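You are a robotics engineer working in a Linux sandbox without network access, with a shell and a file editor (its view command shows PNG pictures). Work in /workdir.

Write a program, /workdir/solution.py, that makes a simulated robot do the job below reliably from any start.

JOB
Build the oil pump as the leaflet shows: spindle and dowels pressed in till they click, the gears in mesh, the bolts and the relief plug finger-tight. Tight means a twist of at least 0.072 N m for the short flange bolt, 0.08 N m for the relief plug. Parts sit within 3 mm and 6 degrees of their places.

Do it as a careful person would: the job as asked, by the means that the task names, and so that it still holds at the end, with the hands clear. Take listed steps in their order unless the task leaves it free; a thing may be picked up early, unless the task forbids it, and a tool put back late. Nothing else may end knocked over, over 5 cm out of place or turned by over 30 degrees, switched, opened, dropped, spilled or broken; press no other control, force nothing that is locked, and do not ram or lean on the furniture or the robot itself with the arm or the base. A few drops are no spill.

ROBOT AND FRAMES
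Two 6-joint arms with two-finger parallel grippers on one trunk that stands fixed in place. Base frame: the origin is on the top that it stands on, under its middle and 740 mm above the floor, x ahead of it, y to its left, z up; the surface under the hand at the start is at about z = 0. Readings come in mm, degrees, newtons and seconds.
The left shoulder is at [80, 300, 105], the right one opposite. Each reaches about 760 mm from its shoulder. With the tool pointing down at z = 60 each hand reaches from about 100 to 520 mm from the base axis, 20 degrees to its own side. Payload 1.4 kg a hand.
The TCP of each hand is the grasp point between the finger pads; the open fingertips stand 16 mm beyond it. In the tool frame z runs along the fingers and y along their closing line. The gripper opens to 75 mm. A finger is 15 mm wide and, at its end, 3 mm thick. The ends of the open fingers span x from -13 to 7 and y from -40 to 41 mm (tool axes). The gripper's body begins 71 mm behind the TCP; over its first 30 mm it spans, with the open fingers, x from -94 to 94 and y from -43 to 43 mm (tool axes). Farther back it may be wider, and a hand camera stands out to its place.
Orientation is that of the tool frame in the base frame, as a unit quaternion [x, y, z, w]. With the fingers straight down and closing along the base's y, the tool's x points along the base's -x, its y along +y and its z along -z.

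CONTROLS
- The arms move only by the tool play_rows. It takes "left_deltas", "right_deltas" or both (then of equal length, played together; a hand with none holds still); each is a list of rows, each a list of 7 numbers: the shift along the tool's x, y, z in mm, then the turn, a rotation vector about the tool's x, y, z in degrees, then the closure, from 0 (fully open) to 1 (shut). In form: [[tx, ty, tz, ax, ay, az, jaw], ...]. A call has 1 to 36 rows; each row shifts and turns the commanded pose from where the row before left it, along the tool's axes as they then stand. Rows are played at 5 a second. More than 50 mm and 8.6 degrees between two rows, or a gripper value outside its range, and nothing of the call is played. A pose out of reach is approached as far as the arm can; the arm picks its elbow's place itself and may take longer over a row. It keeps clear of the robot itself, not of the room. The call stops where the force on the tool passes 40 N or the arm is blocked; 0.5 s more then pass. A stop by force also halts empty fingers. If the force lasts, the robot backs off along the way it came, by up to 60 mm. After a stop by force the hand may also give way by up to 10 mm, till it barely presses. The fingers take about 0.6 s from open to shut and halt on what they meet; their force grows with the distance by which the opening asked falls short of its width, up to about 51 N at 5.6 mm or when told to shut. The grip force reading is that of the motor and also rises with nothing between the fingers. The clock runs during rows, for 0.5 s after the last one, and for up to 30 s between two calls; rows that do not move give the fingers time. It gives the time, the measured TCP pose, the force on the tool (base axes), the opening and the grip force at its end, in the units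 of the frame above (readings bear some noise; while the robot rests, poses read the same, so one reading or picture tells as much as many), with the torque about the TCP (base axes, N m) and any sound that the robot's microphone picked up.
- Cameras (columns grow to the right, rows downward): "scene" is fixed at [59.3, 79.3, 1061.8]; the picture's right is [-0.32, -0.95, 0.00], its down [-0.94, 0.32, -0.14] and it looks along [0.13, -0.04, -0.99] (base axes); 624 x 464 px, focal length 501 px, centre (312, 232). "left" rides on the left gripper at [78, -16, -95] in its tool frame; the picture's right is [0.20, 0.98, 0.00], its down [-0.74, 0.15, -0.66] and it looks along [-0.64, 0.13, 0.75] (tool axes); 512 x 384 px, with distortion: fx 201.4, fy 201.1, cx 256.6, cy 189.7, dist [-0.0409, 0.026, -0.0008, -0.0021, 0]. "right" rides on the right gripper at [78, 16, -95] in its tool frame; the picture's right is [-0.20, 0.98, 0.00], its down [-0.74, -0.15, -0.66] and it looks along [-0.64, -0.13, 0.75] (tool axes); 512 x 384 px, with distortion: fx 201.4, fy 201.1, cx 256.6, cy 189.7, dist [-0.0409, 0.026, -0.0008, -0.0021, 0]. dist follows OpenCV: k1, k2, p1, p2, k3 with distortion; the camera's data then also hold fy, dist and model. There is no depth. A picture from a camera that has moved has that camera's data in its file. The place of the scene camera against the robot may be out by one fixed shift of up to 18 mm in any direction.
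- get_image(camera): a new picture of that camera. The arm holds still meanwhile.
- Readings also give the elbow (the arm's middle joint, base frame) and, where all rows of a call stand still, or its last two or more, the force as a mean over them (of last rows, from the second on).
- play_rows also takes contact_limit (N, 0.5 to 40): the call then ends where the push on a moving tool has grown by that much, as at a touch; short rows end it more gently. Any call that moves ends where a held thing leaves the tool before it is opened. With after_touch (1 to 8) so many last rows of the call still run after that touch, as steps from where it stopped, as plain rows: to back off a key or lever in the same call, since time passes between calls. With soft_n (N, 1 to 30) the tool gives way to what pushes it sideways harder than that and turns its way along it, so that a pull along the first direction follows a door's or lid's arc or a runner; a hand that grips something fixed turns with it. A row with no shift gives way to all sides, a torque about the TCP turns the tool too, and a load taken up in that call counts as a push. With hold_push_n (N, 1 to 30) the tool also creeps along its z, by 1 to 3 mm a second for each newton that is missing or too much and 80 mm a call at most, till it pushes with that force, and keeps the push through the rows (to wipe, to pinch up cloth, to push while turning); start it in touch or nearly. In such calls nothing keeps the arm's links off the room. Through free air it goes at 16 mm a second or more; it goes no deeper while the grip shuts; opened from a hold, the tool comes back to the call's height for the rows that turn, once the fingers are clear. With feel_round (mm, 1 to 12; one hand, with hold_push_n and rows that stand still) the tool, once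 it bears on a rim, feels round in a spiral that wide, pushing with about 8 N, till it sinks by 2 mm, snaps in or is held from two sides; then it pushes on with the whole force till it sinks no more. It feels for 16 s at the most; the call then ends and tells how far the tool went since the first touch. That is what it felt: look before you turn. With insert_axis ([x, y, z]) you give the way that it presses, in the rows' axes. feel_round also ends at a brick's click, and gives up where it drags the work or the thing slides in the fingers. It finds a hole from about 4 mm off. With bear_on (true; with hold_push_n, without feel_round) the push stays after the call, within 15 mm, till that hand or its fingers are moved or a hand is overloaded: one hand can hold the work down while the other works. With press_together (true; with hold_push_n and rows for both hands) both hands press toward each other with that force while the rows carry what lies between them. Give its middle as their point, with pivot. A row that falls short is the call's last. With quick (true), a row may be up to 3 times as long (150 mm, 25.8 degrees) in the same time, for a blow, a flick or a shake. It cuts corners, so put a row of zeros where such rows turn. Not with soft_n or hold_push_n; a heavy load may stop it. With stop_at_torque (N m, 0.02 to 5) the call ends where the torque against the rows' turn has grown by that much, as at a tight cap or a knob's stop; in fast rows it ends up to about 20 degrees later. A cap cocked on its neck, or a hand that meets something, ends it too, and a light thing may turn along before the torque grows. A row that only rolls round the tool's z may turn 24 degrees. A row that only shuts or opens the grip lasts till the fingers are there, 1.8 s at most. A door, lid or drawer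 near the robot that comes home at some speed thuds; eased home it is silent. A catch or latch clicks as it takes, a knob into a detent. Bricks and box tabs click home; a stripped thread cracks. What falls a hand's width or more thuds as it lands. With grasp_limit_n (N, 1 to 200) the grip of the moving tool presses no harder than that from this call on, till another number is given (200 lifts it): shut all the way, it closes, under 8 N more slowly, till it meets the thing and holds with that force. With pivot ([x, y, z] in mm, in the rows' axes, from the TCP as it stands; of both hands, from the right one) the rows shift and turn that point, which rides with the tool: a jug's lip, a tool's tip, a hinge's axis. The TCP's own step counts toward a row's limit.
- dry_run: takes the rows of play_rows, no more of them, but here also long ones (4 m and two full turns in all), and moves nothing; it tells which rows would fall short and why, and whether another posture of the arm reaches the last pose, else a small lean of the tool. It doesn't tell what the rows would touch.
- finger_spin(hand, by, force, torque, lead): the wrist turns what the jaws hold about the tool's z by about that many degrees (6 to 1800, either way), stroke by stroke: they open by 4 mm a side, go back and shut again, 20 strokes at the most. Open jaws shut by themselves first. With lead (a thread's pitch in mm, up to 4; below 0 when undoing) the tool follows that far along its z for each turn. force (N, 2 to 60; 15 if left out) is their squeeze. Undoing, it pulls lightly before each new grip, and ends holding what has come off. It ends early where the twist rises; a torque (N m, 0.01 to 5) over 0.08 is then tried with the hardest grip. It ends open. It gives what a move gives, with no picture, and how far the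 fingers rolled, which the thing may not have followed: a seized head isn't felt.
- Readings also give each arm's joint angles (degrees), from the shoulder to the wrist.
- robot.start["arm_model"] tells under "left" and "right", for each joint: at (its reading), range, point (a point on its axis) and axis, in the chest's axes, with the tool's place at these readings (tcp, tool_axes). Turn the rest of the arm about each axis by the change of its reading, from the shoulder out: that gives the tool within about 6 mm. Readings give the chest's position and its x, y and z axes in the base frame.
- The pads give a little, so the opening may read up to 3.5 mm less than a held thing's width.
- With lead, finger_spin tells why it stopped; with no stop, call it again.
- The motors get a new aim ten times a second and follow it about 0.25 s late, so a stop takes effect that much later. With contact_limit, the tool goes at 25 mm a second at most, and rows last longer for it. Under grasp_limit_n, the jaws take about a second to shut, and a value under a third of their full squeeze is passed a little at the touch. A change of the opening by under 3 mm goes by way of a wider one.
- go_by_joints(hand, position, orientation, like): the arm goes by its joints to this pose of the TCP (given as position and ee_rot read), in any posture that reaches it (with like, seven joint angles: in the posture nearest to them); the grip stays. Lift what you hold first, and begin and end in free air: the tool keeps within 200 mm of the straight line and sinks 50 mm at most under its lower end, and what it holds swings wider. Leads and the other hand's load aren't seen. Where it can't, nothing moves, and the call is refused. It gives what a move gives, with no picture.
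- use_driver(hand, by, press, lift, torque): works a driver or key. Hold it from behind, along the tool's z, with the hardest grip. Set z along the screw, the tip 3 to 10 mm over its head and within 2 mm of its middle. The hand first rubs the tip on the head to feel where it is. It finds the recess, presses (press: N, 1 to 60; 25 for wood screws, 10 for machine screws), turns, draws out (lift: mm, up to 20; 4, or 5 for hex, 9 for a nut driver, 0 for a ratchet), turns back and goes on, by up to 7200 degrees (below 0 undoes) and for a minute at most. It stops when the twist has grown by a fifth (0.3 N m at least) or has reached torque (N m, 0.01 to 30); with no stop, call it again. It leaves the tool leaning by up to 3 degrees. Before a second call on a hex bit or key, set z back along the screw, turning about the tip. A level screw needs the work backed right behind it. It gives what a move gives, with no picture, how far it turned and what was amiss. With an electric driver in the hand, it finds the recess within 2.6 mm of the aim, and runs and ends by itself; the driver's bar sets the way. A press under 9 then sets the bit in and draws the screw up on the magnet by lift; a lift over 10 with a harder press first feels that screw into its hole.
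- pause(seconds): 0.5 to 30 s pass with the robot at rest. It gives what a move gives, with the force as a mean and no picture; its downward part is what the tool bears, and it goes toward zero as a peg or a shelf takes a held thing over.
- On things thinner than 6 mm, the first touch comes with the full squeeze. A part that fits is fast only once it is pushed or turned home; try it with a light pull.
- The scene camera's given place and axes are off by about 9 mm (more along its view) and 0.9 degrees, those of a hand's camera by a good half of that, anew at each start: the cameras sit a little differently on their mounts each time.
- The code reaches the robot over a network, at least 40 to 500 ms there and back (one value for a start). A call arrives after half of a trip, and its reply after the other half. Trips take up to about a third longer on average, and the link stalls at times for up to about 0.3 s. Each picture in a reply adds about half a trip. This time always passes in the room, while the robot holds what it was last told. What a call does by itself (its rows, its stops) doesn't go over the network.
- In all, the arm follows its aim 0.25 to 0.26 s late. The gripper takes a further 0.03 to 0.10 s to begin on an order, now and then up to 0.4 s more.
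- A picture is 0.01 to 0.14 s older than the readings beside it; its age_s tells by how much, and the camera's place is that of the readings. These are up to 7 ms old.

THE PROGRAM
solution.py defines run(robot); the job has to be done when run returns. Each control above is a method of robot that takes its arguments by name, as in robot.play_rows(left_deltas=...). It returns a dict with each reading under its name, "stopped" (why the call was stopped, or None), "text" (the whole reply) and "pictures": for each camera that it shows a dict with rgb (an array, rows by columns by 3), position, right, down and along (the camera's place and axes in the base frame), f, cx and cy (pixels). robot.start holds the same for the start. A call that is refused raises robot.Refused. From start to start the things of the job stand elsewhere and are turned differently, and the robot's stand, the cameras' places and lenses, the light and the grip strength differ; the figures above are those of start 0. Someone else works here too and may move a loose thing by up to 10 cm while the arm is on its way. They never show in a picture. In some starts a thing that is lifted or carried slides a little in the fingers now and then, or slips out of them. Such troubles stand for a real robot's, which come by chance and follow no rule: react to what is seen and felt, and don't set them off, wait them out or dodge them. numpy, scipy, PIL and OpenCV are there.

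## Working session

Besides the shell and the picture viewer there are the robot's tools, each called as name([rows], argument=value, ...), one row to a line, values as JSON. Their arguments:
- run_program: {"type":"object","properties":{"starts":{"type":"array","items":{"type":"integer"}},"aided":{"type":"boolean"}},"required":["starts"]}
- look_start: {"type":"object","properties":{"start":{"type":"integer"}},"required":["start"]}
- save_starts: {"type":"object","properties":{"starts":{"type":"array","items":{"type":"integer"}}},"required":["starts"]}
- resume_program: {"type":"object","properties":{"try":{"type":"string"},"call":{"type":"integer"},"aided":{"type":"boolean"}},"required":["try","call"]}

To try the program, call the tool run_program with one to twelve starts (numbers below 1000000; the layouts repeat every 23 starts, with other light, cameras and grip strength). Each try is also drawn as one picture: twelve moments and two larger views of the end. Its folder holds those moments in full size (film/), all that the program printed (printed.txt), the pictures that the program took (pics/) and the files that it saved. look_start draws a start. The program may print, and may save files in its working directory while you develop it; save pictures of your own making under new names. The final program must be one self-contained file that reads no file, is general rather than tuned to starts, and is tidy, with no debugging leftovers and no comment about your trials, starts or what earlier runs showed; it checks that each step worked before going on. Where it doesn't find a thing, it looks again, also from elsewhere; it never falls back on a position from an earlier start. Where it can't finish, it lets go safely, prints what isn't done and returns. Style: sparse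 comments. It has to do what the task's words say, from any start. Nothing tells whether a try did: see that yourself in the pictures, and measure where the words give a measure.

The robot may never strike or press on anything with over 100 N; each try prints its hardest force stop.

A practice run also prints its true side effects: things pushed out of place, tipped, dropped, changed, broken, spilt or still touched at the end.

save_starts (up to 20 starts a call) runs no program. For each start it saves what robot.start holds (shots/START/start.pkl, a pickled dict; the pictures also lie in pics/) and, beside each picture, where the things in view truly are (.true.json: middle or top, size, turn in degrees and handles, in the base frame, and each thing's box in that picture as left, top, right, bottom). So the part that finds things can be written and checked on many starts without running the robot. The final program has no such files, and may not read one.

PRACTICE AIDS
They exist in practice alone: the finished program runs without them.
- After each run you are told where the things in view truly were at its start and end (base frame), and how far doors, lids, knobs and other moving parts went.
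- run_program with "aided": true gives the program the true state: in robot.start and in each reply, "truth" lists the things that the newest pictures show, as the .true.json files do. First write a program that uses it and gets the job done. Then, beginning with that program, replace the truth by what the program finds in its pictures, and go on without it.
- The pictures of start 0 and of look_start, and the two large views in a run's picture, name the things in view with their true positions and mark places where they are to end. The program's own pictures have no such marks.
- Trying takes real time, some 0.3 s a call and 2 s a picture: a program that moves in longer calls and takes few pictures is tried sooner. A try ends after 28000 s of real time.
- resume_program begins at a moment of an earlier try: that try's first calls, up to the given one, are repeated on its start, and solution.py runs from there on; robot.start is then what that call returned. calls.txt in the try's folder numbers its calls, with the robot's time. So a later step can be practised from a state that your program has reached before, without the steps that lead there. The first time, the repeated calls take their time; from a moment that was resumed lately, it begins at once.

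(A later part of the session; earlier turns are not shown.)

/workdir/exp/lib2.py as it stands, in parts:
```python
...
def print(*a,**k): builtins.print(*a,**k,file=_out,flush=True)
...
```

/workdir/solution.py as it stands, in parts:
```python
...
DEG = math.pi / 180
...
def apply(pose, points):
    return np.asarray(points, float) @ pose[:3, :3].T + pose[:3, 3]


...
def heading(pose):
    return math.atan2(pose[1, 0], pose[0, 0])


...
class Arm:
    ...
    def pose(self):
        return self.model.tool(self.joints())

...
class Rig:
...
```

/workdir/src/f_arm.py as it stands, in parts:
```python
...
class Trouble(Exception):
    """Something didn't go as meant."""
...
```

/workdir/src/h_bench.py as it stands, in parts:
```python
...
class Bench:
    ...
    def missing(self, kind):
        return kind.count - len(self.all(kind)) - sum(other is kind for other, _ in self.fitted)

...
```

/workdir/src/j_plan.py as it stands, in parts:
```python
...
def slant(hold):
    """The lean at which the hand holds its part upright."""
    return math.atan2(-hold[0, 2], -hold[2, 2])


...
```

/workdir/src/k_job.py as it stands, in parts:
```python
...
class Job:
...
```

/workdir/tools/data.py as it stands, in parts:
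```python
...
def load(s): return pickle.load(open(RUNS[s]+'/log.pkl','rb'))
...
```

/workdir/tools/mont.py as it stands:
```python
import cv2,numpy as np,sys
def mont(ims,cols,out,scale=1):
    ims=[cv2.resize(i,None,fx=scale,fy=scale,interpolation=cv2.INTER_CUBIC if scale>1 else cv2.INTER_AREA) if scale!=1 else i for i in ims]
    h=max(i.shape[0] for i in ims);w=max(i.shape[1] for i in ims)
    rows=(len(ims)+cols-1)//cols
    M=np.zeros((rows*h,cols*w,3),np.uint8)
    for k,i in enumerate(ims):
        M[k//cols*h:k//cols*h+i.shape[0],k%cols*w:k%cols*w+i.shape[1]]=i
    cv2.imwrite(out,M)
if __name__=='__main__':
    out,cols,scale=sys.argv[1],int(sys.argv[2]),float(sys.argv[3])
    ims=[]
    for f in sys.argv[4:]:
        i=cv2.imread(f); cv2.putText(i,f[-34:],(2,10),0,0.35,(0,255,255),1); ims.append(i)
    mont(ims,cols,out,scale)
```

```bash
cd /workdir; cat src/k_job.py; cat tools/t5.py
```

```text
# ----------------------------------------------------------------- fitting

WIGGLE = np.array([0, 0.7, 1, 0.94, 0.86, 0.77, 0.69, 0.6, 0.51, 0.4, 0.3, 0, 0])


class Descent:
    """Lowers a held part along an upright line; the soft joints limit the force."""

    def __init__(self, arm, pose, height):
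        self.arm, self.level, self.foot = arm, shifted(pose, -height * UP), arm.load.hold[:3, 3]

    def at(self, height):
        return shifted(self.level, height * UP)

    def offset(self):
        return apply(self.arm.pose(), self.foot) - apply(self.level, self.foot)

    def height(self):
        return self.offset()[2]

    def wiggle(self, count, spin=0.0):
        """Rubs the part round on what it rests on, the wider the oftener that has been tried."""
        arm, pose, radius = self.arm, self.at(self.height() - 2.5), 3.5 + 0.8 * max(0, count - 1)
        pivot, commands = apply(pose, self.foot), []
        for k, share in enumerate(WIGGLE):
            move = frame(pivot + share * radius * rot_z(1.9 * k + count)[:, 0], rot_z(share * spin * math.sin(0.9 * k))) @ frame(-pivot)
            commands.append(arm.aim(move @ pose, 1.6))
        arm.play(commands)
        arm.command = shifted(arm.command, 0.6 * np.clip(self.offset(), -2, 2) * [1, 1, 0])

    def slide_in(self, depth, spin):
        height, stalls = self.height() + 2, 0
        for _ in range(30):
            before, height = height, self.height()
            stalls = stalls + 1 if height > before - 1.2 else 0
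            if height < depth + min(1.2 * stalls, 3.5) or stalls > 8:
                break
            if stalls:
                self.wiggle(stalls - 1, min(stalls, 6) * spin)
            else:
                self.arm.line(self.at(max(height - 10, depth - 4)), 3.4)
        if height > depth + 3.5:
            raise Trouble("it doesn't go in")

    def press_in(self, entry):
        arm, snaps = self.arm, self.arm.rig.snaps
        arm.line(self.at(entry - 6), 3.4)
        for count in range(6):
            if count or self.height() > entry - 1:
                self.wiggle(count)
            touched = self.height()
            for force in (4, 8, 12, 16, 20, 24):
                if force > 12 and self.height() > max(entry - 4, touched - 2.5):
                    break
                command = arm.aim(self.at(self.height()), force)
                arm.play(between(arm.command, command, 4) + [command])
                if arm.rig.snaps > snaps:
                    return
        raise Trouble("it doesn't click home")

    def touch_down(self):
        for _ in range(4):
            before = self.height()
            self.arm.line(self.at(before - 7), 2.4)
            if self.height() > before - 1.2:
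                return


class Screwing:
    """Turns a bolt or the plug down with the fingers, stroke by stroke."""

    TIGHT, FIRM = 0.15, 0.115  # torque readings, which hold some 0.03 N m of the wrist's own friction

    def __init__(self, arm, step, seating):
        self.arm, self.step, self.handling = arm, step, HANDLING[step.kind]
        self.first = self.yaw = heading(seating.pose) + math.pi
        self.last, self.turned, self.axis = self.first - seating.swing, 0.0, None
        self.thread = (step.depth - step.seat) / PITCH[step.kind] * 2 * math.pi

    def tool(self, yaw):
        foot = self.step.seat + (self.step.depth - self.step.seat) * max(0, 1 - self.turned / self.thread)
        return hand_down(self.axis + (foot + self.handling.tips) * UP, yaw) @ frame(-TIP)

    def arc(self, end, pace, force=0.0):
        yaws, self.yaw = np.linspace(self.yaw, end, math.ceil(abs(end - self.yaw) / (pace * DEG) - 1e-6) + 1), end
        return [self.arm.aim(self.tool(yaw), force) for yaw in yaws[1:]]

    def take_back(self, yaw):
        self.arm.play([self.arm.aim(self.tool(self.yaw)), self.handling.release] + self.arc(yaw, 22.5), quick=True)
        miss = apply(self.arm.pose(), TIP) - apply(self.tool(yaw), TIP)
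        if length(miss) > 2.2:
            self.arm.settle(self.tool(yaw), 0.8)

    def stroke(self, opening, pace, force, **options):
        start = self.yaw
        free = self.arm.play([opening] + self.arc(self.last, pace, force), **options)
        if not free:
            self.yaw += wrap(heading(self.arm.pose()) + math.pi - self.yaw - math.pi / 2) + math.pi / 2
        self.turned += start - self.yaw
        if self.arm.reading("gripper_force") < 5 or self.arm.width() < self.handling.least:
            raise Trouble("the fingers lost its head")
        return free

    def run_down(self):
        light = {BOLT: 10, PLUG: 16}[self.step.kind]
        while self.turned < self.thread + 8 * math.pi:
            if self.turned + self.yaw - self.last < self.thread - 100 * DEG:
                self.stroke(light if self.turned else 0, 22.5, 1 if self.turned else 3, quick=True)
            elif not self.stroke(light, 6, 1 if self.turned < self.thread else 3, stop_at_torque=0.12):
                return
            self.take_back(self.first)
        raise Trouble("it doesn't get tight")

    def tighten(self):
        """Turns on by small steps and opens the fingers under load. Tells whether it was tight."""
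        square = self.first - (self.first - self.yaw) % FLAT
        self.take_back(square if square - self.last > 45 * DEG else self.first)
        self.arm.settle(self.tool(self.yaw), 0.8)
        self.arm.play([0, self.arm.aim(self.tool(self.yaw), 4)])
        torques, firm = [0.0, 0.0], 0
        while self.yaw > self.last and firm < 6 and np.mean(torques[-2:]) < self.TIGHT and len(torques) < 26:
            self.arm.play(self.arc(self.yaw - (2 if torques[-1] > 0.08 else 3.5) * DEG, 4, 4) * 2)
            torques.append(self.arm.reading("wrist_torque")[2])
            firm = firm + 1 if np.mean(torques[-3:]) > self.FIRM else 0
        self.arm.play([self.arm.aim(self.tool(self.yaw), 0.5)] * 2 + [self.handling.release])
        return firm >= 6 or np.mean(torques[-2:]) >= self.TIGHT


# ----------------------------------------------------------------- the job

class Job:
    def __init__(self, robot):
        self.rig = Rig(robot)
        self.bench, self.done = self.rig.bench, 0

    def build(self):
        self.rig.get_bearings()
        for step in STEPS:
            arm, seating, body = self.insist(step, self.fit, 8)
            if step.kind in PITCH:
                self.insist(step, functools.partial(self.screw, Screwing(arm, step, seating), body), 5)
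            self.done += 1

    def insist(self, step, action, attempts):
        for attempt in range(attempts):
            try:
                if attempt:
                    self.draw_back()
                return action(step, attempt)
            except Trouble as trouble:
                print(f"{step.kind.name}: {trouble}")
        raise Trouble(f"gave up on the {step.kind.name}")

    def draw_back(self):
        for arm in self.rig.arms:
            if arm.load is None and arm.opening < arm.width() + 1 < 70 and arm.reading("gripper_force") > 5:
                arm.let_go(min(75, arm.width() + 14))
            self.rig.rise(arm)

    def choose_grasp(self, step, things):
        planners = [Planner(self.rig, step, thing) for thing in things]
        for way in (Planner.direct_grasp, Planner.relay_grasp):
            if best := cheapest((grasp.cost, grasp, planner) for planner in planners if (grasp := way(planner))):
                return best[1:]
        self.bench.forget(things[0])
        raise Trouble("no hand can take it where it is")

    def pick_up(self, step):
        rig, kind = self.rig, step.kind
        grasp, planner = self.choose_grasp(step, rig.find(kind))
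        grasp.arm.opening = max(planner.opening, 50)
        rig.hover(grasp.arm, grasp.pose)
        if self.bench.locate(rig.look(grasp.arm), planner.thing) is None:
            self.bench.forget(planner.thing)
            raise Trouble("it is no longer where it was")
        (_, arm, pose, _), planner = self.choose_grasp(step, [planner.thing])
        arm.opening = planner.opening
        if length(arm.pose()[:3, 0] - pose[:3, 0]) > 0.25 or length((arm.pose() - pose)[:2, 3]) > 20:
            rig.hover(arm, pose)
        arm.settle(raised(pose, None), 1.5)
        arm.settle(pose, 0.7)
        arm.play([0])
        self.bench.forget(planner.thing)
        if not HANDLING[kind].least < arm.width() < HANDLING[kind].most:
            arm.let_go(planner.opening)
            raise Trouble("the fingers missed it")
        arm.load = Load(kind, squared(inverse(arm.pose()) @ planner.thing.pose))
        rig.rise(arm)
        return arm

    def set_down(self, arm, step):
        planner = Planner(self.rig, step)
        placing = planner.placing(arm, arm.load.hold)
        if placing is None:
            raise Trouble("there is no place to set it down")
        self.rig.hover(arm, placing.pose)
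        meant = placing.pose @ arm.load.hold
        arm.load = self.bench.measure_load(self.rig.look(arm))
        pose = shifted(meant @ inverse(arm.load.hold), 5 * UP)
        arm.settle(shifted(pose, 6 * UP), 1.2)
        arm.line(pose, 3)
        Descent(arm, pose, 5).touch_down()
        self.bench.put(step.kind, arm.pose() @ arm.load.hold)
        arm.let_go(planner.opening)
        self.rig.rise(arm)

    def fetch(self, step, afresh):
        """Gets the part into a hand that can fit it, and looks at both it and the body."""
        arm = next((arm for arm in self.rig.arms if arm.load), None)
        for _ in range(6):
            if arm and (afresh or not self.bench.all(BODY)):
                arm = self.set_down(arm, step)
            self.rig.find(BODY)
            arm, afresh, planner = arm or self.pick_up(step), True, Planner(self.rig, step)
            if seating := planner.seating(arm, arm.load.hold):
                self.rig.hover(arm, planner.viewpoint(arm, seating.pose))
                view = self.rig.look(arm)
                self.sight_body(view)
                arm.load = self.bench.measure_load(view)
                if step.kind is DRIVE:
                    self.bench.read_idler(view)
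                if seating := Planner(self.rig, step).seating(arm, arm.load.hold):
                    return arm, seating
        raise Trouble("no hand can bring it to its seat")

    def sight_body(self, view):
        pose = self.bench.locate(view, self.bench.body())
        if pose is None:
            raise Trouble("the pump body isn't where it was")
        return pose

    def fit(self, step, attempt):
        arm, seating = self.fetch(step, afresh=attempt % 3 == 0)
        planned = self.bench.body().pose
        self.rig.hover(arm, seating.pose)
        arm.settle(raised(seating.pose, arm.load), 1.5)
        body = planned
        if step.kind is not COVER:
            arm.line(shifted(seating.pose, 4 * UP), 12, 2)
            body = self.sight_body(self.rig.look(arm))
        pose = body @ inverse(planned) @ seating.pose
        if length((pose - seating.pose)[:3, 3]) > 3:
            raise Trouble("the pump body has moved")
        arm.settle(pose, 0.4)
        descent = Descent(arm, pose, step.entry + 4)
        if step.kind in (DOWEL, SPINDLE):
            descent.press_in(step.entry)
        else:
            descent.slide_in(step.depth, {DRIVE: 3.5 * DEG, COVER: 0.8 * DEG}.get(step.kind, 0))
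        self.bench.fitted.append((step.kind, frame((*step.place, step.seat))))
        if step.kind in PITCH:
            arm.load = None
        else:
            arm.let_go(HANDLING[step.kind].release)
            self.rig.rise(arm)
            self.confirm(arm, step)
        return arm, seating, body

    def confirm(self, arm, step):
        """Looks whether a part that was let go before it was home has got there."""
        if step.kind in (IDLER, COVER, PLUNGER):
            for bearing in (None, -60 * DEG, 60 * DEG):
                views = [self.rig.look(arm)] if bearing is None else self.rig.view_of(self.bench.body().middle(), bearing)
                if any(self.bench.shows_fitted(view, step.kind) for view in views):
                    return
            self.bench.fitted.pop()
            raise Trouble("it isn't in its place")

    def screw(self, screwing, body, step, attempt):
        arm = screwing.arm
        if attempt:
            arm.opening, screwing.yaw = screwing.handling.release, screwing.first
            self.rig.hover(arm, screwing.tool(screwing.first))
            body = self.sight_body(self.rig.look(arm))
        screwing.axis = apply(body, (*step.place, 0))
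        if attempt:
            arm.settle(raised(screwing.tool(screwing.first), None), 1.5)
            arm.settle(screwing.tool(screwing.first))
        screwing.run_down()
        if not screwing.tighten():
            raise Trouble("it isn't tight yet")
        self.rig.rise(arm)

    def finish(self):
        """Sets down what is still held and takes both hands away."""
        for arm in self.rig.arms:
            with contextlib.suppress(Trouble):
                self.draw_back()
                if arm.load:
                    self.set_down(arm, STEPS[self.done])
            with contextlib.suppress(Trouble):
                self.rig.park(arm)


def run(robot):
    job = Job(robot)
    try:
        job.build()
    except Trouble as trouble:
        print(f"Stopped: {trouble}")
    job.finish()
    left = [step.kind.name for step in STEPS[job.done:]]
    print("Not fitted: " + ", ".join(left) if left else "The pump is built.")
from data import *
exec(source())
mode=sys.argv[2] if len(sys.argv)>2 else ''
class Fake:
    class Refused(Exception): pass
    def __init__(s,st):
        s.start=st;s.r={k:v for k,v in st.items() if k!='pictures'};s.t=0
        s.P={k:frame(st[k+'_position'],Rotation.from_quat(st[k+'_ee_rot']).as_matrix()) for k in SIDES};s.w=0;s.gap=(99,)
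    def play_rows(s,**kw):
        k='left' if 'left_deltas' in kw else 'right';rows=kw[k+'_deltas'];assert len(rows)<=36
        for r in rows:
            assert length(np.array(r[:3]))<=50 and length(np.array(r[3:6]))<=(25.8 if kw.get('quick') else 8.6) and 0<=r[6]<=1
            s.P[k]=s.P[k]@frame(r[:3],rot(np.array(r[3:6])*DEG));q=solve_joints(k,s.P[k])
            if q is None or joint_margin(q)<-1.9*DEG: print('  OUT OF REACH',q/DEG if q is not None else None)
        s.t+=0.2*len(rows)+0.8;w=75*(1-rows[-1][6])
        s.r.update({k+'_position':s.P[k][:3,3],k+'_ee_rot':Rotation.from_matrix(s.P[k][:3,:3]).as_quat(),k+'_gripper_width':max(w,s.w),k+'_gripper_force':20*(w<s.w),k+'_wrist_torque':[0,0,.16],'text':'','stopped':None})
        if 'stop_at_torque' in kw: s.r['stopped']='torque grew'
        return dict(s.r)
W={DOWEL:8.4,SPINDLE:10.4,IDLER:36.8,DRIVE:11.2,BOLT:12,PLUNGER:14.4,PLUG:18,COVER:57.6}
Bench.locate=lambda s,v,t:t.pose;Bench.measure_load=lambda s,v:v.load;Bench.read_idler=lambda s,v:True;Bench.shows_fitted=lambda s,v,k:True
Descent.slide_in=lambda s,d,sp:s.arm.line(s.at(d));Descent.press_in=lambda s,e:s.arm.line(s.at(e-11));Descent.touch_down=lambda s:s.arm.line(s.at(0))
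def wrapm(c,n,f):
    o=getattr(c,n)
    def g(*a,**k): r=o(*a,**k);f(r,*a);return r
    setattr(c,n,g)
wrapm(Job,'pick_up',lambda r,j,st:out.append('%s%s%d'%(st.kind.name[:3],r.side[0].upper(),round(slant(r.load.hold)/DEG))))
wrapm(Job,'set_down',lambda r,j,a,st:out.append('>(%d,%d)'%tuple(j.bench.things[-1].middle()[:2])))
wrapm(Job,'fit',lambda r,j,st,at:out.append('=%d%s;'%(r[1].cost,'/%d'%round(r[1].swing/DEG) if r[1].swing else '')))
wrapm(Job,'choose_grasp',lambda r,j,st,th:(setattr(F,'w',W[st.kind]),r[0].cost>12 and out.append('c%d'%r[0].cost)))
for s in eval(sys.argv[1]):
    st,vs=raw_views(s,globals());F=Fake(st);J=Job(F);R=J.rig;B=pickle.load(open(f'/tmp/B2_{s}.pkl','rb'));B.last_seen={};out=[];t0=time.time()
    for th in B.things+B.fixtures: th.kind=[k for k in LARGE+SMALL+(POLE,PLATE) if k.name==th.kind.name][0]
    if s==32: B.things.append(Thing(SPINDLE,frame([120,375,0])))
    rng=np.random.default_rng(s)
    if mode=='lying':
        for th in B.things:
            if th.kind in SMALL and rng.random()<0.5: th.spot.pose=th.kind.resting(th.middle()*[1,1,0],rng.uniform(0,6.3),rng.choice(th.kind.tilts[1:])*DEG);out.append('[%s%d]'%(th.kind.name[:3],round(th.tilt()/DEG)))
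    J.bench=R.bench=B
    for a in R.arms: a.model=B.models[a.side];R.last_view[a.side]=[v for v in vs if v.camera==a.side][0]
    def look(a): v=copy.copy(R.last_view[a.side]);v.load=a.load;return v
    R.look=look
    def gb():
        for a in R.arms: out.append('s%d'%len(R.survey(a)))
    R.get_bearings=gb;R.pictures_for=lambda k:[]
    try: J.build()
    except Trouble as e: out.append('FAILED %s'%e)
    J.finish();print(s,'L%d'%(s%23),' '.join(out),'sim %.0f cpu %.0f'%(F.t,time.time()-t0),flush=True)
```

```bash
cd /workdir; cat tools/mk tools/common.py tools/data.py tools/par; ls exp runs | head -60; python3 - <<'E'
import pickle
st,log=pickle.load(open('/workdir/runs/018_start0/log.pkl','rb'))[:2]
print(st.keys()); print(st.get('truth'))
E
```

```text
cat /workdir/src/[a-f]_*.py /workdir/exp/lib2.py $(for f in "$@"; do echo /workdir/exp/$f.py; done) > /workdir/solution.py
import sys,pickle,glob,os,json,time
sys.path.insert(0,'/workdir/tools')
from mont import mont
import numpy as np
np.set_printoptions(precision=2,suppress=True,linewidth=170)
def source(upto='z'):
    return '\n'.join(open(f).read() for f in sorted(glob.glob('/workdir/src/*.py')) if os.path.basename(f)[0]<=upto)
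from common import *
RUNS={int(p.split('start')[1]):p for p in glob.glob('/workdir/runs/019_*')+glob.glob('/workdir/runs/020_*')}
def load(s): return pickle.load(open(RUNS[s]+'/log.pkl','rb'))
PREP={**pickle.load(open('/workdir/prep0.pkl','rb')),**pickle.load(open('/workdir/prep1.pkl','rb'))}
KIND={'oil pump body':'body','pump cover':'cover','idler gear':'idler','drive gear':'drive','relief plunger':'plunger','idler spindle':'spindle','dowel':'dowel','short flange bolt':'bolt','relief plug':'plug','short bolt holder':'bolt holder','pump parts holder':'parts holder','leaflet':'leaflet'}
def views_of(s,G,only=None):
    st,log=load(s);P=PREP[s];out=[];models={}
    for k in G['SIDES']:
        m=models[k]=G['ArmModel'](k);m.mount=P['mount'][k];m.errors=P['errors'][k]
    for i,d in enumerate(log):
        if d['side']=='scene' or (only and not only(d)): continue
        v=G['View'](d['side'],d['pictures'][d['side']],d[d['side']+'_gripper_width']);m=models[d['side']]
        G['hide_gripper'](v,m.mount);v.pose=m.camera(v.joints)[0];v.tool=m.tool(v.joints);v.tag=d['tag'];v.rgb=d['pictures'][d['side']]['rgb'];v.i=i
        v.truth=[(KIND[t['name']],P['gauge']@G['frame']([*t['centre'][:2],0],G['rot_z'](t['yaw']*G['DEG'])),t) for t in d['truth'] if t['name'] in KIND]
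        out.append(v)
    return out
def kinds(G): return {k:G[k.upper()] for k in('dowel','spindle','idler','drive','bolt','plunger','plug')}
def raw_views(s,G):
    st,log=load(s);out=[]
    for i,d in enumerate(log):
        if d['side']=='scene': continue
        v=G['View'](d['side'],d['pictures'][d['side']],d[d['side']+'_gripper_width']);v.tag=d['tag'];v.rgb=d['pictures'][d['side']]['rgb'];v.i=i;v.truth=d['truth']
        v.arms={k:G['joints_from_reading'](k,d[k+'_joint angles']) for k in G['SIDES']};out.append(v)
    return st,out
def gauge(G,B,truth):
    N={'pump body':'oil pump body','cover':'pump cover','bolt holder':'short bolt holder','parts holder':'pump parts holder'};A=[];Q=[]
    for th in B.things:
        for t in truth:
            if t['name']==N.get(th.kind.name): A.append(t['centre'][:2]);Q.append(G['apply'](th.pose,[19.5*(th.kind.name=='pump body'),0,0])[:2]);break
    A,Q=np.array(A),np.array(Q);a,b=A-A.mean(0),Q-Q.mean(0);th=np.arctan2((a[:,0]*b[:,1]-a[:,1]*b[:,0]).sum(),(a*b).sum())
    return G['frame']([*Q.mean(0),0],G['rot_z'](th))@G['frame']([*-A.mean(0),0])
export OMP_NUM_THREADS=1 OPENBLAS_NUM_THREADS=1; cd /workdir/tools
python $1 "list($2)[::2]" $3 > /tmp/o0 2>&1 & python $1 "list($2)[1::2]" $3 > /tmp/o1 2>&1; wait; cat /tmp/o0 /tmp/o1
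exp:
e1.py
e10.py
e11.py
e12.py
e13.py
e2.py
e3.py
e4.py
e5.py
e6.py
e7.py
e8.py
e9.py
lib0.py
lib1.py
lib2.py
lib3.py

runs:
002_start1
006_start0
007_start0
008_start0
009_start0
009_start10
009_start18
009_start5
010_start0
011_start0
012_start0
013_start0
014_start0
015_start0
016_start0
017_start0
018_start0
019_start23
019_start24
019_start25
019_start26
019_start27
019_start28
019_start29
019_start30
019_start31
019_start32
019_start33
019_start34
020_start35
020_start36
020_start37
020_start38
020_start39
020_start40
020_start41
020_start42
020_start43
020_start44
020_start45
dict_keys(['stopped', 'text', 'time_s', 'left_position', 'left_ee_rot', 'left_wrist_force', 'left_mean force', 'left_wrist_torque', 'left_gripper_width', 'left_gripper_force', 'left_joint angles', 'left_elbow', 'right_position', 'right_ee_rot', 'right_wrist_force', 'right_mean force', 'right_wrist_torque', 'right_gripper_width', 'right_gripper_force', 'right_joint angles', 'right_elbow', "left joints allow a turn about the tool's z of", 'chest position', 'chest axes', 'truth', 'pictures', 'arm_model'])
[{'name': 'oil pump body', 'centre': [288.0, 59.0, 25.0], 'size': [147.0, 58.0, 50.0], 'yaw': 51.0, 'tilt': 0, 'foot_top_z': [0.0, 50.0]}, {'name': 'drive gear', 'centre': [286.0, 56.0, 32.0], 'size': [37.0, 38.0, 56.0], 'yaw': -92.0, 'tilt': 0, 'foot_top_z': [4.0, 60.0]}, {'name': 'pump cover', 'centre': [275.0, 44.0, 42.0], 'size': [108.0, 58.0, 15.0], 'yaw': 51.0, 'tilt': 0, 'foot_top_z': [34.0, 49.0]}, {'name': 'relief plunger', 'centre': [324.0, 105.0, 17.0], 'size': [16.0, 16.0, 18.0], 'yaw': 36.0, 'tilt': 0, 'foot_top_z': [8.0, 26.0]}, {'name': 'dowel', 'centre': [248.0, 10.0, 35.0], 'size': [10.0, 10.0, 23.0], 'yaw': -116.0, 'tilt': 0, 'foot_top_z': [23.0, 46.0]}, {'name': 'dowel', 'centre':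 [303.0, 79.0, 35.0], 'size': [10.0, 10.0, 23.0], 'yaw': -80.0, 'tilt': 1, 'foot_top_z': [23.0, 47.0]}, {'name': 'short flange bolt', 'centre': [425.0, -298.0, 18.0], 'size': [17.0, 17.0, 36.0], 'yaw': 163.0, 'tilt': 0, 'foot_top_z': [0.0, 36.0]}, {'name': 'short flange bolt', 'centre': [101.0, -105.0, 18.0], 'size': [17.0, 17.0, 36.0], 'yaw': -94.0, 'tilt': 0, 'foot_top_z': [0.0, 36.0]}, {'name': 'short flange bolt', 'centre': [267.0, 1.0, 42.0], 'size': [17.0, 17.0, 36.0], 'yaw': -57.0, 'tilt': 0, 'foot_top_z': [24.0, 60.0]}, {'name': 'relief plug', 'centre': [283.0, -67.0, 18.0], 'size': [24.0, 24.0, 36.0], 'yaw': 83.0, 'tilt': 0, 'foot_top_z': [0.0, 37.0]}, {'name': 'pump parts holder', 'centre': [270.0, 280.0, 7.0], 'size': [140.0, 92.0, 14.0], 'yaw': -90.0, 'tilt': 0, 'foot_top_z': [0.0, 14.0]}, {'name': 'short bolt holder', 'centre': [265.0, -190.0, 11.0], 'size': [144.0, 84.0, 22.0], 'yaw': -90.0, 'tilt': 0, 'foot_top_z': [0.0, 22.0]}]
```

```bash
cd /workdir; sed -n 1,60p exp/lib2.py; ls runs/018_start0; tail -5 runs/018_start0/calls.txt
```

```text
import pickle,time,builtins,os
np.set_printoptions(precision=2,suppress=True,linewidth=170)
_out=open('out.txt','w')
def print(*a,**k): builtins.print(*a,**k,file=_out,flush=True)
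LOG=[]
SURVEY=np.array([[46,-31,107,79,12,-108],[7,7,95,82,42,-104],[27,-8,104,83,-27,56],[-12,-7,111,72,-47,81],[-29,-20,123,53,-28,111],[-7,5,96,77,-30,104],[49,2,98,79,-35,114],[94,-43,127,78,-20,111]])*DEG
MIRROR={'left':np.ones(6),'right':np.array([-1,1,1,1,-1,-1.])}
def body_edges():
    e=rounded_rim(54,29,35,9,SOLID)
    for a in(-1,1):
        for b in(-1,1): e+=ring(a*39,b*20,35,4.15,DARK)
        e+=ring(a*44.5,0,35,5.15,DARK)
        r=ring(a*16,0,35,19.65,ANY,2.5);e+=r[a*r.normals[:,0]>-0.7]
    return e+ring(78,0,50,8.5,DARK)
def cover_edges():
    e=rounded_rim(54,29,10,9.4,SOLID)
    for a in(-1,1):
        for b in(-1,1): e+=ring(a*39,b*20,15,4.55,DARK)
        e+=ring(a*44.5,0,10.2,5.2,DARK)
    return e+ring(-16,0,15.1,6.2,BRASS)+ring(16,0,16,9.9,DARK)
def holder(hx,hy,z,holes):
    e=rounded_rim(hx,hy,z,5.5,BRIGHT)
    for x,y,r in holes: e+=ring(x,y,z,r,DARK)
    return e
BIG={'oil pump body':(body_edges().moved(frame([0,0,-1])),-19.5),'pump cover':(cover_edges().moved(frame([0,0,-.6])),0),
'short bolt holder':(holder(72,42,22,[(-46,23,4.35),(0,23,4.35),(-46,-23,4.35),(0,-23,4.35),(48,0,8.45)]),0),
'pump parts holder':(holder(70,46,14,[(-46,23,6.35),(46,23,6.35),(46,-25,8.4),(-46,-25,5.35),(0,-25,5.35)]),0)}
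def tpose(t): return frame([*t['centre'][:2],0],rot_z(t['yaw']*DEG))@frame([BIG.get(t['name'],(0,0))[1],0,0])
class Rig:
    def __init__(s,robot):
        s.robot=robot;s.last=robot.start;s.arms={k:Arm(s,k) for k in SIDES};s.n=0;s.quiet=False
    def call(s,name,**kw):
        s.last=getattr(s.robot,name)(**kw);s.n+=1
        extra=[l for l in s.last['text'].split('\n') if not l.startswith(('left_','right_','time','chest','left joints','right joints'))]
        if extra or s.last['stopped']: print('   ##',s.n,name,s.last['time_s'],s.last['stopped'],extra)
        return s.last
    def room(s,side,floor=62,load=()):
        o=SIDES[side=='left'];sp=arm_spheres(o,75)
        return Room(side,arm_spheres(side,s.arms[side].width(),load),(sphere_centres(o,s.arms[o].joints(),sp),sp[:,4]),s.leaf,floor=floor)
    def go(s,side,q,floor=62,load=()):
        a=s.arms[side]
        if np.ndim(q)==2: q=a.model.joints_for(q)
        p=s.room(side,floor,load).route(solve_joints(side,a.command),q)
        if p is None: print('no route');return False
        a.follow(p[1:],2)
        if length(a.read_pose()[:3,3]-a.command[:3,3])>5: a.command=a.read_pose()
        return True
    def pic(s,side,tag=None):
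        a=s.arms[side];r=s.robot.get_image(camera=side);s.n+=1
        d=dict(s.last);d.update(r);d.update(tag=tag,side=side);LOG.append(d)
        v=View(side,r['pictures'][side],a.width());v.truth=r.get('truth');v.rgb=r['pictures'][side]['rgb']
        if hasattr(s,'spots'): hide_gripper(v,a.model.mount);v.pose=a.model.camera(v.joints)[0];d['pose']=v.pose;d['tool']=a.model.tool(v.joints)
        return v
    def sight(s,v,sp=(8,3*DEG),span=30,names=None):
        for name,spot in s.spots.items():
            if name not in (names or BIG): continue
            e=BIG[name][0];P=inverse(v.pose)@spot.pose;px,n=e.in_picture(v,P)
            if v.sees(px).mean()<0.5 or length(P[:3,3])>480: continue
            S=camera_spread(inverse(P),*sp);sh,sc=best_shift(v,px,n,e.kinds,span,2)
            m,inf,f=fit_edges([(v,P,e,None)],S,(7,5,4,3,2,1.5),move_for_shift(v,P,e.points,sh,S))
calls.txt
film
film.png
log.pkl
out.txt
pics
printed.txt
solution.py
state_p2.pkl
355 625.2 s play_rows
356 625.4 s get_image
357 626.6 s play_rows
358 627.8 s play_rows
359 628.0 s get_image
```

```bash
cd /workdir; df -h . | tail -1; du -sh runs; ls runs/018_start0/pics | head -8; cat > exp/harness.py <<'E'


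# ================= practice harness (never part of the final program)
import pickle as _pk, io as _io, time as _time, traceback as _tb, builtins as _bi, os as _os, zlib as _zl
np.set_printoptions(precision=2, suppress=True, linewidth=170)
_G = globals()
_KINDS = {k.name: k for k in LARGE + SMALL + (POLE, PLATE)}
class _P(_pk.Pickler):
    def persistent_id(s, o):
        if isinstance(o, Kind): return ('k', o.name)
        if isinstance(o, type) and _G.get(o.__name__) is o and o.__module__ == Job.__module__: return ('c', o.__name__)
        if isinstance(o, (_Spy, View)): return ('n', 0)
class _U(_pk.Unpickler):
    def persistent_load(s, p): return _KINDS[p[1]] if p[0] == 'k' else _G[p[1]] if p[0] == 'c' else None
def _dumps(o):
    f = _io.BytesIO(); _P(f).dump(o); return _zl.compress(f.getvalue(), 1)
def _loads(b): return _U(_io.BytesIO(_zl.decompress(b))).load()
_SHORT = {'oil pump body': 'body', 'pump cover': 'cover', 'idler gear': 'idler', 'drive gear': 'drive', 'relief plunger': 'plunger', 'idler spindle': 'spindle', 'dowel': 'dowel', 'short flange bolt': 'bolt', 'relief plug': 'plug'}
class _Spy:
    def __init__(s, robot, n):
        s.robot, s.start, s.Refused, s.n, s.seen, s.truth = robot, robot.start, robot.Refused, n, {}, robot.start.get('truth')
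        s.note(robot.start)
    def note(s, r):
        out = []
        for t in r.get('truth') or []:
            key = (t['name'], *t['centre'], t.get('yaw'), t.get('tilt'))
            if key not in s.seen:
                s.seen[key] = 1
                out.append('%s(%d,%d z%d..%d y%d t%d)' % (_SHORT.get(t['name'], t['name']), *t['centre'][:2], *t.get('foot_top_z', (0, 0)), t.get('yaw') or 0, t.get('tilt') or 0))
        s.truth = r.get('truth') or s.truth
        return ' '.join(out)
    def __getattr__(s, name):
        def call(**kw):
            r = getattr(s.robot, name)(**kw); s.n += 1
            if name == 'get_image':
                _log('  %d PIC %s' % (s.n, kw['camera']), s.note(r)); s.picture = r
            else:
                k = 'left' if 'left_deltas' in kw else 'right'
                extra = [l for l in r['text'].split('\n') if not l.startswith(('left_', 'right_', 'time', 'chest', 'left joints', 'right joints', 'truth'))]
                arm = _JOB.rig.arms[k == 'right']; old = _JOB.rig.readings; _JOB.rig.readings = {**old, **r}
                tip, want = apply(arm.pose(), TIP), apply(arm.pose(arm.command), TIP); yaw = heading(arm.pose()) / DEG; _JOB.rig.readings = old
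                _log('  %d %.0fs %s%d%s tip %.1f %.1f %.1f y%.0f miss %.1f %.1f %.1f F %.0f %.0f %.0f M%.2f w%.1f/%.0f' % (
                    s.n, r['time_s'], k[0].upper(), len(kw[k + '_deltas']), ''.join(o[0] for o in kw if 'deltas' not in o), *tip, yaw, *(tip - want),
                    *r[k + '_wrist_force'], r[k + '_wrist_torque'][2], r[k + '_gripper_width'], r[k + '_gripper_force']), *(['##', r['stopped'], extra] if extra or r['stopped'] else []), s.note(r))
            return r
        return call
def _log(*a): _bi.print(*a, file=_OUT, flush=True)
def _brief(o):
    if isinstance(o, np.ndarray) and o.shape == (4, 4): return '<%.1f %.1f %.1f y%.1f t%.1f>' % (*o[:3, 3], heading(o) / DEG, math.acos(min(1, abs(o[2, 2]))) / DEG)
    if isinstance(o, Load): return 'hold(%.1f %.1f %.1f s%.1f y%.1f)' % (*o.hold[:3, 3], slant(o.hold) / DEG, heading(o.hold) / DEG)
    if isinstance(o, (Step, Thing)): return o.kind.name + (_brief(o.pose) if isinstance(o, Thing) else '')
    if isinstance(o, (Kind,)): return o.name
    if isinstance(o, Arm): return o.side
    if isinstance(o, View): return _brief(o.load) if o.load else ''
    if isinstance(o, (tuple, list)): return '[' + ' '.join(map(_brief, o[:6])) + ']'
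    if isinstance(o, (float, np.floating)): return '%.2f' % o
    return str(o) if isinstance(o, (int, bool, np.bool_, str, type(None))) else ''
def _trace(c, *names):
    def wrap_(n, o):
        def g(self, *a, **k):
            t, args = _time.process_time(), ' '.join(map(_brief, a))
            if n in ('fit', 'screw', 'set_down', 'pick_up', 'finish', 'confirm'): _log('>', n, args)
            try: r = o(self, *a, **k)
            except Trouble as e:
                _log('!', n, args, 'TROUBLE', e); raise
            if n not in ('fit', 'screw', 'finish', 'confirm'): _log(' .', n, args, '->', _brief(r), '(%.1fs)' % (_time.process_time() - t))
            return r
        return g
    for n in names: setattr(c, n, wrap_(n, getattr(c, n)))
def _state():
    rig = _JOB.rig; old = rig.readings; rig.readings = {k: v for k, v in old.items() if k != 'pictures'}
    b = _dumps(_JOB); rig.readings = old; return b
_run = run
def run(robot):
    global _OUT, _JOB, print
    _OUT = open('out.txt', 'w'); looks = open('looks.pkl', 'wb')
    def print(*a): _bi.print(*a); _log('PRINT', *a)
    resume = _G.get('RESUME')
    spy = _Spy(robot, int(resume.split('_')[-1]) if resume else 0)
    _trace(Job, 'fit', 'screw', 'set_down', 'pick_up', 'choose_grasp', 'finish', 'confirm')
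    _trace(Bench, *[n for n in ('locate', 'measure_load', 'read_idler', 'shows_fitted', 'take_in', 'find_again') if hasattr(Bench, n)])
    _trace(Descent, 'wiggle', 'slide_in', 'press_in'); _trace(Screwing, 'run_down', 'tighten')
    init, insist, look, bearings = Job.__init__, Job.insist, Rig.look, Rig.get_bearings
    def init_(self, r):
        global _JOB
        init(self, r); _JOB = self
        if resume:
            self.__dict__.update(_loads(open(resume, 'rb').read()).__dict__)
            self.rig.robot, self.rig.readings = r, {**self.rig.readings, **r.start}
    def insist_(self, step, action, *a, **k):
        if getattr(action, '__name__', '') == 'g':
            if self.done >= _G.get('UPTO', 99): raise Trouble('practice ends here')
            open('state_%d_%d' % (self.done, spy.n), 'wb').write(_state()); _log('=== STEP', self.done, step.kind.name, 'call', spy.n)
        return insist(self, step, action, *a, **k)
    def look_(self, arm):
        v = look(self, arm); p = dict(spy.picture['pictures'][arm.side]); p['rgb'] = cv2.imencode('.png', np.asarray(p['rgb'], np.uint8))[1]
        _pk.dump(dict(n=spy.n, side=arm.side, picture=p, truth=spy.picture.get('truth'), state=_state()), looks); looks.flush(); return v
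    def bearings_(self):
        if not resume: bearings(self)
        _log('THINGS', ' '.join(_brief(t) for t in self.bench.things), 'MISSING', [k.name for k in SMALL + LARGE if self.bench.missing(k)])
    Job.__init__, Job.insist, Rig.look, Rig.get_bearings = init_, insist_, look_, bearings_
    try: _run(spy)
    except Exception: _log('CRASH', _tb.format_exc()); _bi.print('CRASH', _tb.format_exc()[-300:])
E
cat > tools/mkh <<'E'
cat /workdir/src/*.py /workdir/exp/harness.py > /workdir/solution.py
for a in "$@"; do echo "$a" >> /workdir/solution.py; done
python3 -c "exec(open('/workdir/solution.py').read())"
E
chmod +x tools/mkh
sed -i 's/        for step in STEPS:\n            arm, seating/XX/' src/k_job.py
python3 - <<'E'
p='/workdir/src/k_job.py';s=open(p).read()
s=s.replace("        for step in STEPS:\n            arm, seating","        for step in STEPS[self.done:]:\n            arm, seating")
open(p,'w').write(s)
E
tools/mkh
```

```text
/dev/vda        252G  3.1G   79G   4% /
1.4G	runs
363_left.json
363_left.png
366_left.json
366_left.png
370_left.json
370_left.png
380_left.json
380_left.png
```

run_program(starts=[0,1,2,6], aided=true)

```text
start 0: the program ran to its end; ended at 271 s after 137 calls; force stops 0; side effects: none; picture: runs/021_start0/film.png
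truly, at the start (base frame, mm): oil pump body middle [286.0, 61.0, 25.0], turned 56.0 degrees; idler gear middle [399.0, 70.0, 10.0], turned -169.0 degrees; drive gear middle [109.0, 110.0, 28.0], turned -106.0 degrees; pump cover middle [393.0, -125.0, 8.0], turned -35.0 degrees; relief plunger middle [294.0, 165.0, 9.0], turned 41.0 degrees; idler spindle middle [360.0, 287.0, 20.0], turned -42.0 degrees; dowel middle [413.0, 274.0, 12.0], turned -38.0 degrees; short flange bolt middle [425.0, -298.0, 18.0], turned 163.0 degrees; short flange bolt middle [101.0, -105.0, 18.0], turned -94.0 degrees; short flange bolt middle [166.0, -62.0, 18.0], turned -35.0 degrees; short flange bolt middle [416.0, -41.0, 18.0], turned -70.0 degrees; relief plug middle [283.0, -67.0, 18.0], turned 83.0 degrees; pump parts holder middle [270.0, 280.0, 7.0], turned -90.0 degrees; short bolt holder middle [265.0, -190.0, 11.0], turned -90.0 degrees; leaflet middle [581.0, 59.0, 133.0], turned -87.0 degrees; red bench bin middle [690.0, 530.0, 38.0], turned -88.0 degrees
truly, at the end (base frame, mm): oil pump body middle [286.0, 61.0, 25.0], turned 56.0 degrees; idler gear middle [399.0, 70.0, 10.0], turned -169.0 degrees; drive gear middle [109.0, 110.0, 28.0], turned -106.0 degrees; pump cover middle [393.0, -125.0, 8.0], turned -35.0 degrees; relief plunger middle [294.0, 165.0, 9.0], turned 41.0 degrees; idler spindle middle [360.0, 287.0, 20.0], turned -42.0 degrees; dowel middle [122.0, 1.0, 12.0], turned 128.0 degrees; dowel middle [413.0, 274.0, 12.0], turned -38.0 degrees; short flange bolt middle [425.0, -298.0, 18.0], turned 163.0 degrees; short flange bolt middle [101.0, -105.0, 18.0], turned -94.0 degrees; short flange bolt middle [166.0, -62.0, 18.0], turned -35.0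 degrees; short flange bolt middle [416.0, -41.0, 18.0], turned -70.0 degrees; relief plug middle [283.0, -67.0, 18.0], turned 83.0 degrees; pump parts holder middle [270.0, 280.0, 7.0], turned -90.0 degrees; short bolt holder middle [265.0, -190.0, 11.0], turned -90.0 degrees
dowel: the pump body isn't where it was
dowel: the pump body isn't where it was
dowel: the pump body isn't where it was
dowel: the pump body isn't where it was
dowel: the pump body isn't where it was
dowel: the pump body isn't where it was
dowel: the pump body isn't where it was
dowel: the pump body isn't where it was
Stopped: gave up on the dowel
Not fitted: dowel, dowel, spindle, idler gear, drive gear, cover, bolt, bolt, bolt, bolt, plunger, relief plug

start 1: the program ran to its end; ended at 1305 s after 578 calls; force stops 0; side effects: none; picture: runs/021_start1/film.png
truly, at the start (base frame, mm): oil pump body middle [197.0, -135.0, 25.0], turned 177.0 degrees; idler gear middle [191.0, 261.0, 10.0], turned 46.0 degrees; drive gear middle [317.0, -117.0, 28.0], turned 124.0 degrees; pump cover middle [385.0, -408.0, 8.0], turned 151.0 degrees; relief plunger middle [299.0, 54.0, 9.0], turned 19.0 degrees; idler spindle middle [302.0, 221.0, 20.0], turned -19.0 degrees; dowel middle [116.0, -1.0, 12.0], turned 102.0 degrees; dowel middle [92.0, 72.0, 12.0], turned -162.0 degrees; short flange bolt middle [241.0, -465.0, 18.0], turned 71.0 degrees; short flange bolt middle [95.0, -167.0, 18.0], turned 142.0 degrees; short flange bolt middle [161.0, 5.0, 18.0], turned -130.0 degrees; short flange bolt middle [258.0, -7.0, 18.0], turned -71.0 degrees; relief plug middle [226.0, -217.0, 18.0], turned 148.0 degrees; short bolt holder middle [215.0, -340.0, 11.0], turned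 -90.0 degrees; leaflet middle [528.0, -75.0, 133.0], turned -94.0 degrees; pump parts holder middle [220.0, 130.0, 7.0], turned -90.0 degrees
truly, at the end (base frame, mm): oil pump body middle [199.0, -133.0, 25.0], turned 175.0 degrees; idler gear middle [235.0, -136.0, 24.0], turned -35.0 degrees; drive gear middle [203.0, -133.0, 32.0], turned -15.0 degrees; pump cover middle [218.0, -134.0, 42.0], turned 175.0 degrees; relief plunger middle [113.0, -44.0, 9.0], turned -100.0 degrees; idler spindle middle [234.0, -136.0, 23.0], turned -82.0 degrees; dowel middle [263.0, -138.0, 35.0], turned 161.0 degrees; dowel middle [174.0, -131.0, 35.0], turned -178.0 degrees; short flange bolt middle [181.0, -111.0, 42.0], turned -175.0 degrees; short flange bolt middle [256.0, -157.0, 42.0], turned 153.0 degrees; short flange bolt middle [178.0, -151.0, 42.0], turned -175.0 degrees; short flange bolt middle [259.0, -117.0, 42.0], turned 51.0 degrees; relief plug middle [226.0, -217.0, 18.0], turned 148.0 degrees; short bolt holder middle [215.0, -340.0, 11.0], turned -90.0 degrees; pump parts holder middle [220.0, 130.0, 7.0], turned -90.0 degrees
idler gear: the left hand doesn't get to its place
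cover: it slipped from the fingers
bolt: the pump body isn't where it was
plunger: the pump body isn't where it was
plunger: the pump body isn't where it was
plunger: the pump body isn't where it was
plunger: the pump body isn't where it was
plunger: the pump body isn't where it was
plunger: the pump body isn't where it was
plunger: the pump body isn't where it was
plunger: the pump body isn't where it was
Stopped: gave up on the plunger
Not fitted: plunger, relief plug

start 2: the program ran to its end; ended at 912 s after 419 calls; force stops 0; side effects: none; picture: runs/021_start2/film.png
truly, at the start (base frame, mm): oil pump body middle [376.0, 202.0, 25.0], turned 118.0 degrees; idler gear middle [409.0, 340.0, 10.0], turned -85.0 degrees; drive gear middle [185.0, 232.0, 28.0], turned 51.0 degrees; pump cover middle [396.0, 26.0, 8.0], turned -143.0 degrees; relief plunger middle [377.0, 485.0, 9.0], turned -81.0 degrees; idler spindle middle [243.0, 277.0, 20.0], turned 155.0 degrees; dowel middle [529.0, 534.0, 12.0], turned 77.0 degrees; dowel middle [149.0, 376.0, 12.0], turned 105.0 degrees; short flange bolt middle [420.0, -69.0, 18.0], turned 63.0 degrees; short flange bolt middle [116.0, -94.0, 18.0], turned 102.0 degrees; short flange bolt middle [360.0, 347.0, 18.0], turned 128.0 degrees; short flange bolt middle [228.0, 137.0, 18.0], turned 180.0 degrees; relief plug middle [355.0, -69.0, 18.0], turned 92.0 degrees; leaflet middle [605.0, 238.0, 133.0], turned -87.0 degrees; pump parts holder middle [270.0, 480.0, 7.0], turned -90.0 degrees; short bolt holder middle [265.0, 10.0, 11.0], turned -90.0 degrees
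truly, at the end (base frame, mm): oil pump body middle [377.0, 203.0, 25.0], turned 115.0 degrees; pump cover middle [385.0, 186.0, 42.0], turned 115.0 degrees; relief plunger middle [377.0, 485.0, 9.0], turned -81.0 degrees; short flange bolt middle [108.0, -81.0, 18.0], turned 106.0 degrees; pump parts holder middle [270.0, 480.0, 7.0], turned -90.0 degrees; shell holder middle [190.0, -860.0, 12.0], turned -90.0 degrees; crankshaft holder middle [320.0, -830.0, 19.0], turned -90.0 degrees
dowel: the left hand doesn't get to its place
bolt: the pump body isn't where it was
bolt: the pump body isn't where it was
bolt: the pump body isn't where it was
bolt: the pump body isn't where it was
bolt: the pump body isn't where it was
bolt: the pump body isn't where it was
bolt: the pump body isn't where it was
bolt: the pump body isn't where it was
Stopped: gave up on the bolt
Not fitted: bolt, bolt, plunger, relief plug

start 6: the program ran to its end; ended at 200 s after 115 calls; force stops 0; side effects: none; picture: runs/021_start6/film.png
truly, at the start (base frame, mm): oil pump body middle [153.0, -89.0, 25.0], turned -110.0 degrees; idler gear middle [375.0, 134.0, 10.0], turned -93.0 degrees; drive gear middle [290.0, 302.0, 28.0], turned -161.0 degrees; pump cover middle [398.0, -292.0, 8.0], turned 103.0 degrees; relief plunger middle [419.0, 47.0, 9.0], turned -142.0 degrees; idler spindle middle [346.0, 1.0, 20.0], turned 173.0 degrees; dowel middle [400.0, 190.0, 12.0], turned -99.0 degrees; short flange bolt middle [366.0, -41.0, 18.0], turned 179.0 degrees; short flange bolt middle [338.0, 47.0, 18.0], turned -48.0 degrees; short flange bolt middle [328.0, -121.0, 18.0], turned 96.0 degrees; short flange bolt middle [332.0, -181.0, 18.0], turned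 -168.0 degrees; relief plug middle [157.0, -237.0, 18.0], turned -12.0 degrees; short bolt holder middle [265.0, -290.0, 11.0], turned -90.0 degrees; pump parts holder middle [270.0, 180.0, 7.0], turned -90.0 degrees; leaflet middle [587.0, -99.0, 133.0], turned -90.0 degrees; red bench bin middle [690.0, 430.0, 38.0], turned -88.0 degrees
truly, at the end (base frame, mm): oil pump body middle [153.0, -89.0, 25.0], turned -110.0 degrees; idler gear middle [375.0, 134.0, 10.0], turned -93.0 degrees; drive gear middle [290.0, 302.0, 28.0], turned -161.0 degrees; pump cover middle [398.0, -292.0, 8.0], turned 103.0 degrees; relief plunger middle [419.0, 47.0, 9.0], turned -142.0 degrees; idler spindle middle [346.0, 1.0, 20.0], turned 173.0 degrees; dowel middle [66.0, 169.0, 12.0], turned 18.0 degrees; dowel middle [400.0, 190.0, 12.0], turned -99.0 degrees; short flange bolt middle [366.0, -41.0, 18.0], turned 179.0 degrees; short flange bolt middle [338.0, 47.0, 18.0], turned -48.0 degrees; short flange bolt middle [328.0, -121.0, 18.0], turned 96.0 degrees; short flange bolt middle [332.0, -181.0, 18.0], turned -168.0 degrees; relief plug middle [157.0, -237.0, 18.0], turned -12.0 degrees; short bolt holder middle [265.0, -290.0, 11.0], turned -90.0 degrees; pump parts holder middle [270.0, 180.0, 7.0], turned -90.0 degrees
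dowel: the left hand doesn't get to its place
dowel: the left hand doesn't get to its place
dowel: the left hand doesn't get to its place
dowel: the left hand doesn't get to its place
dowel: the left hand doesn't get to its place
dowel: the left hand doesn't get to its place
dowel: the left hand doesn't get to its place
dowel: the left hand doesn't get to its place
Stopped: gave up on the dowel
Not fitted: dowel, dowel, spindle, idler gear, drive gear, cover, bolt, bolt, bolt, bolt, plunger, relief plug
```

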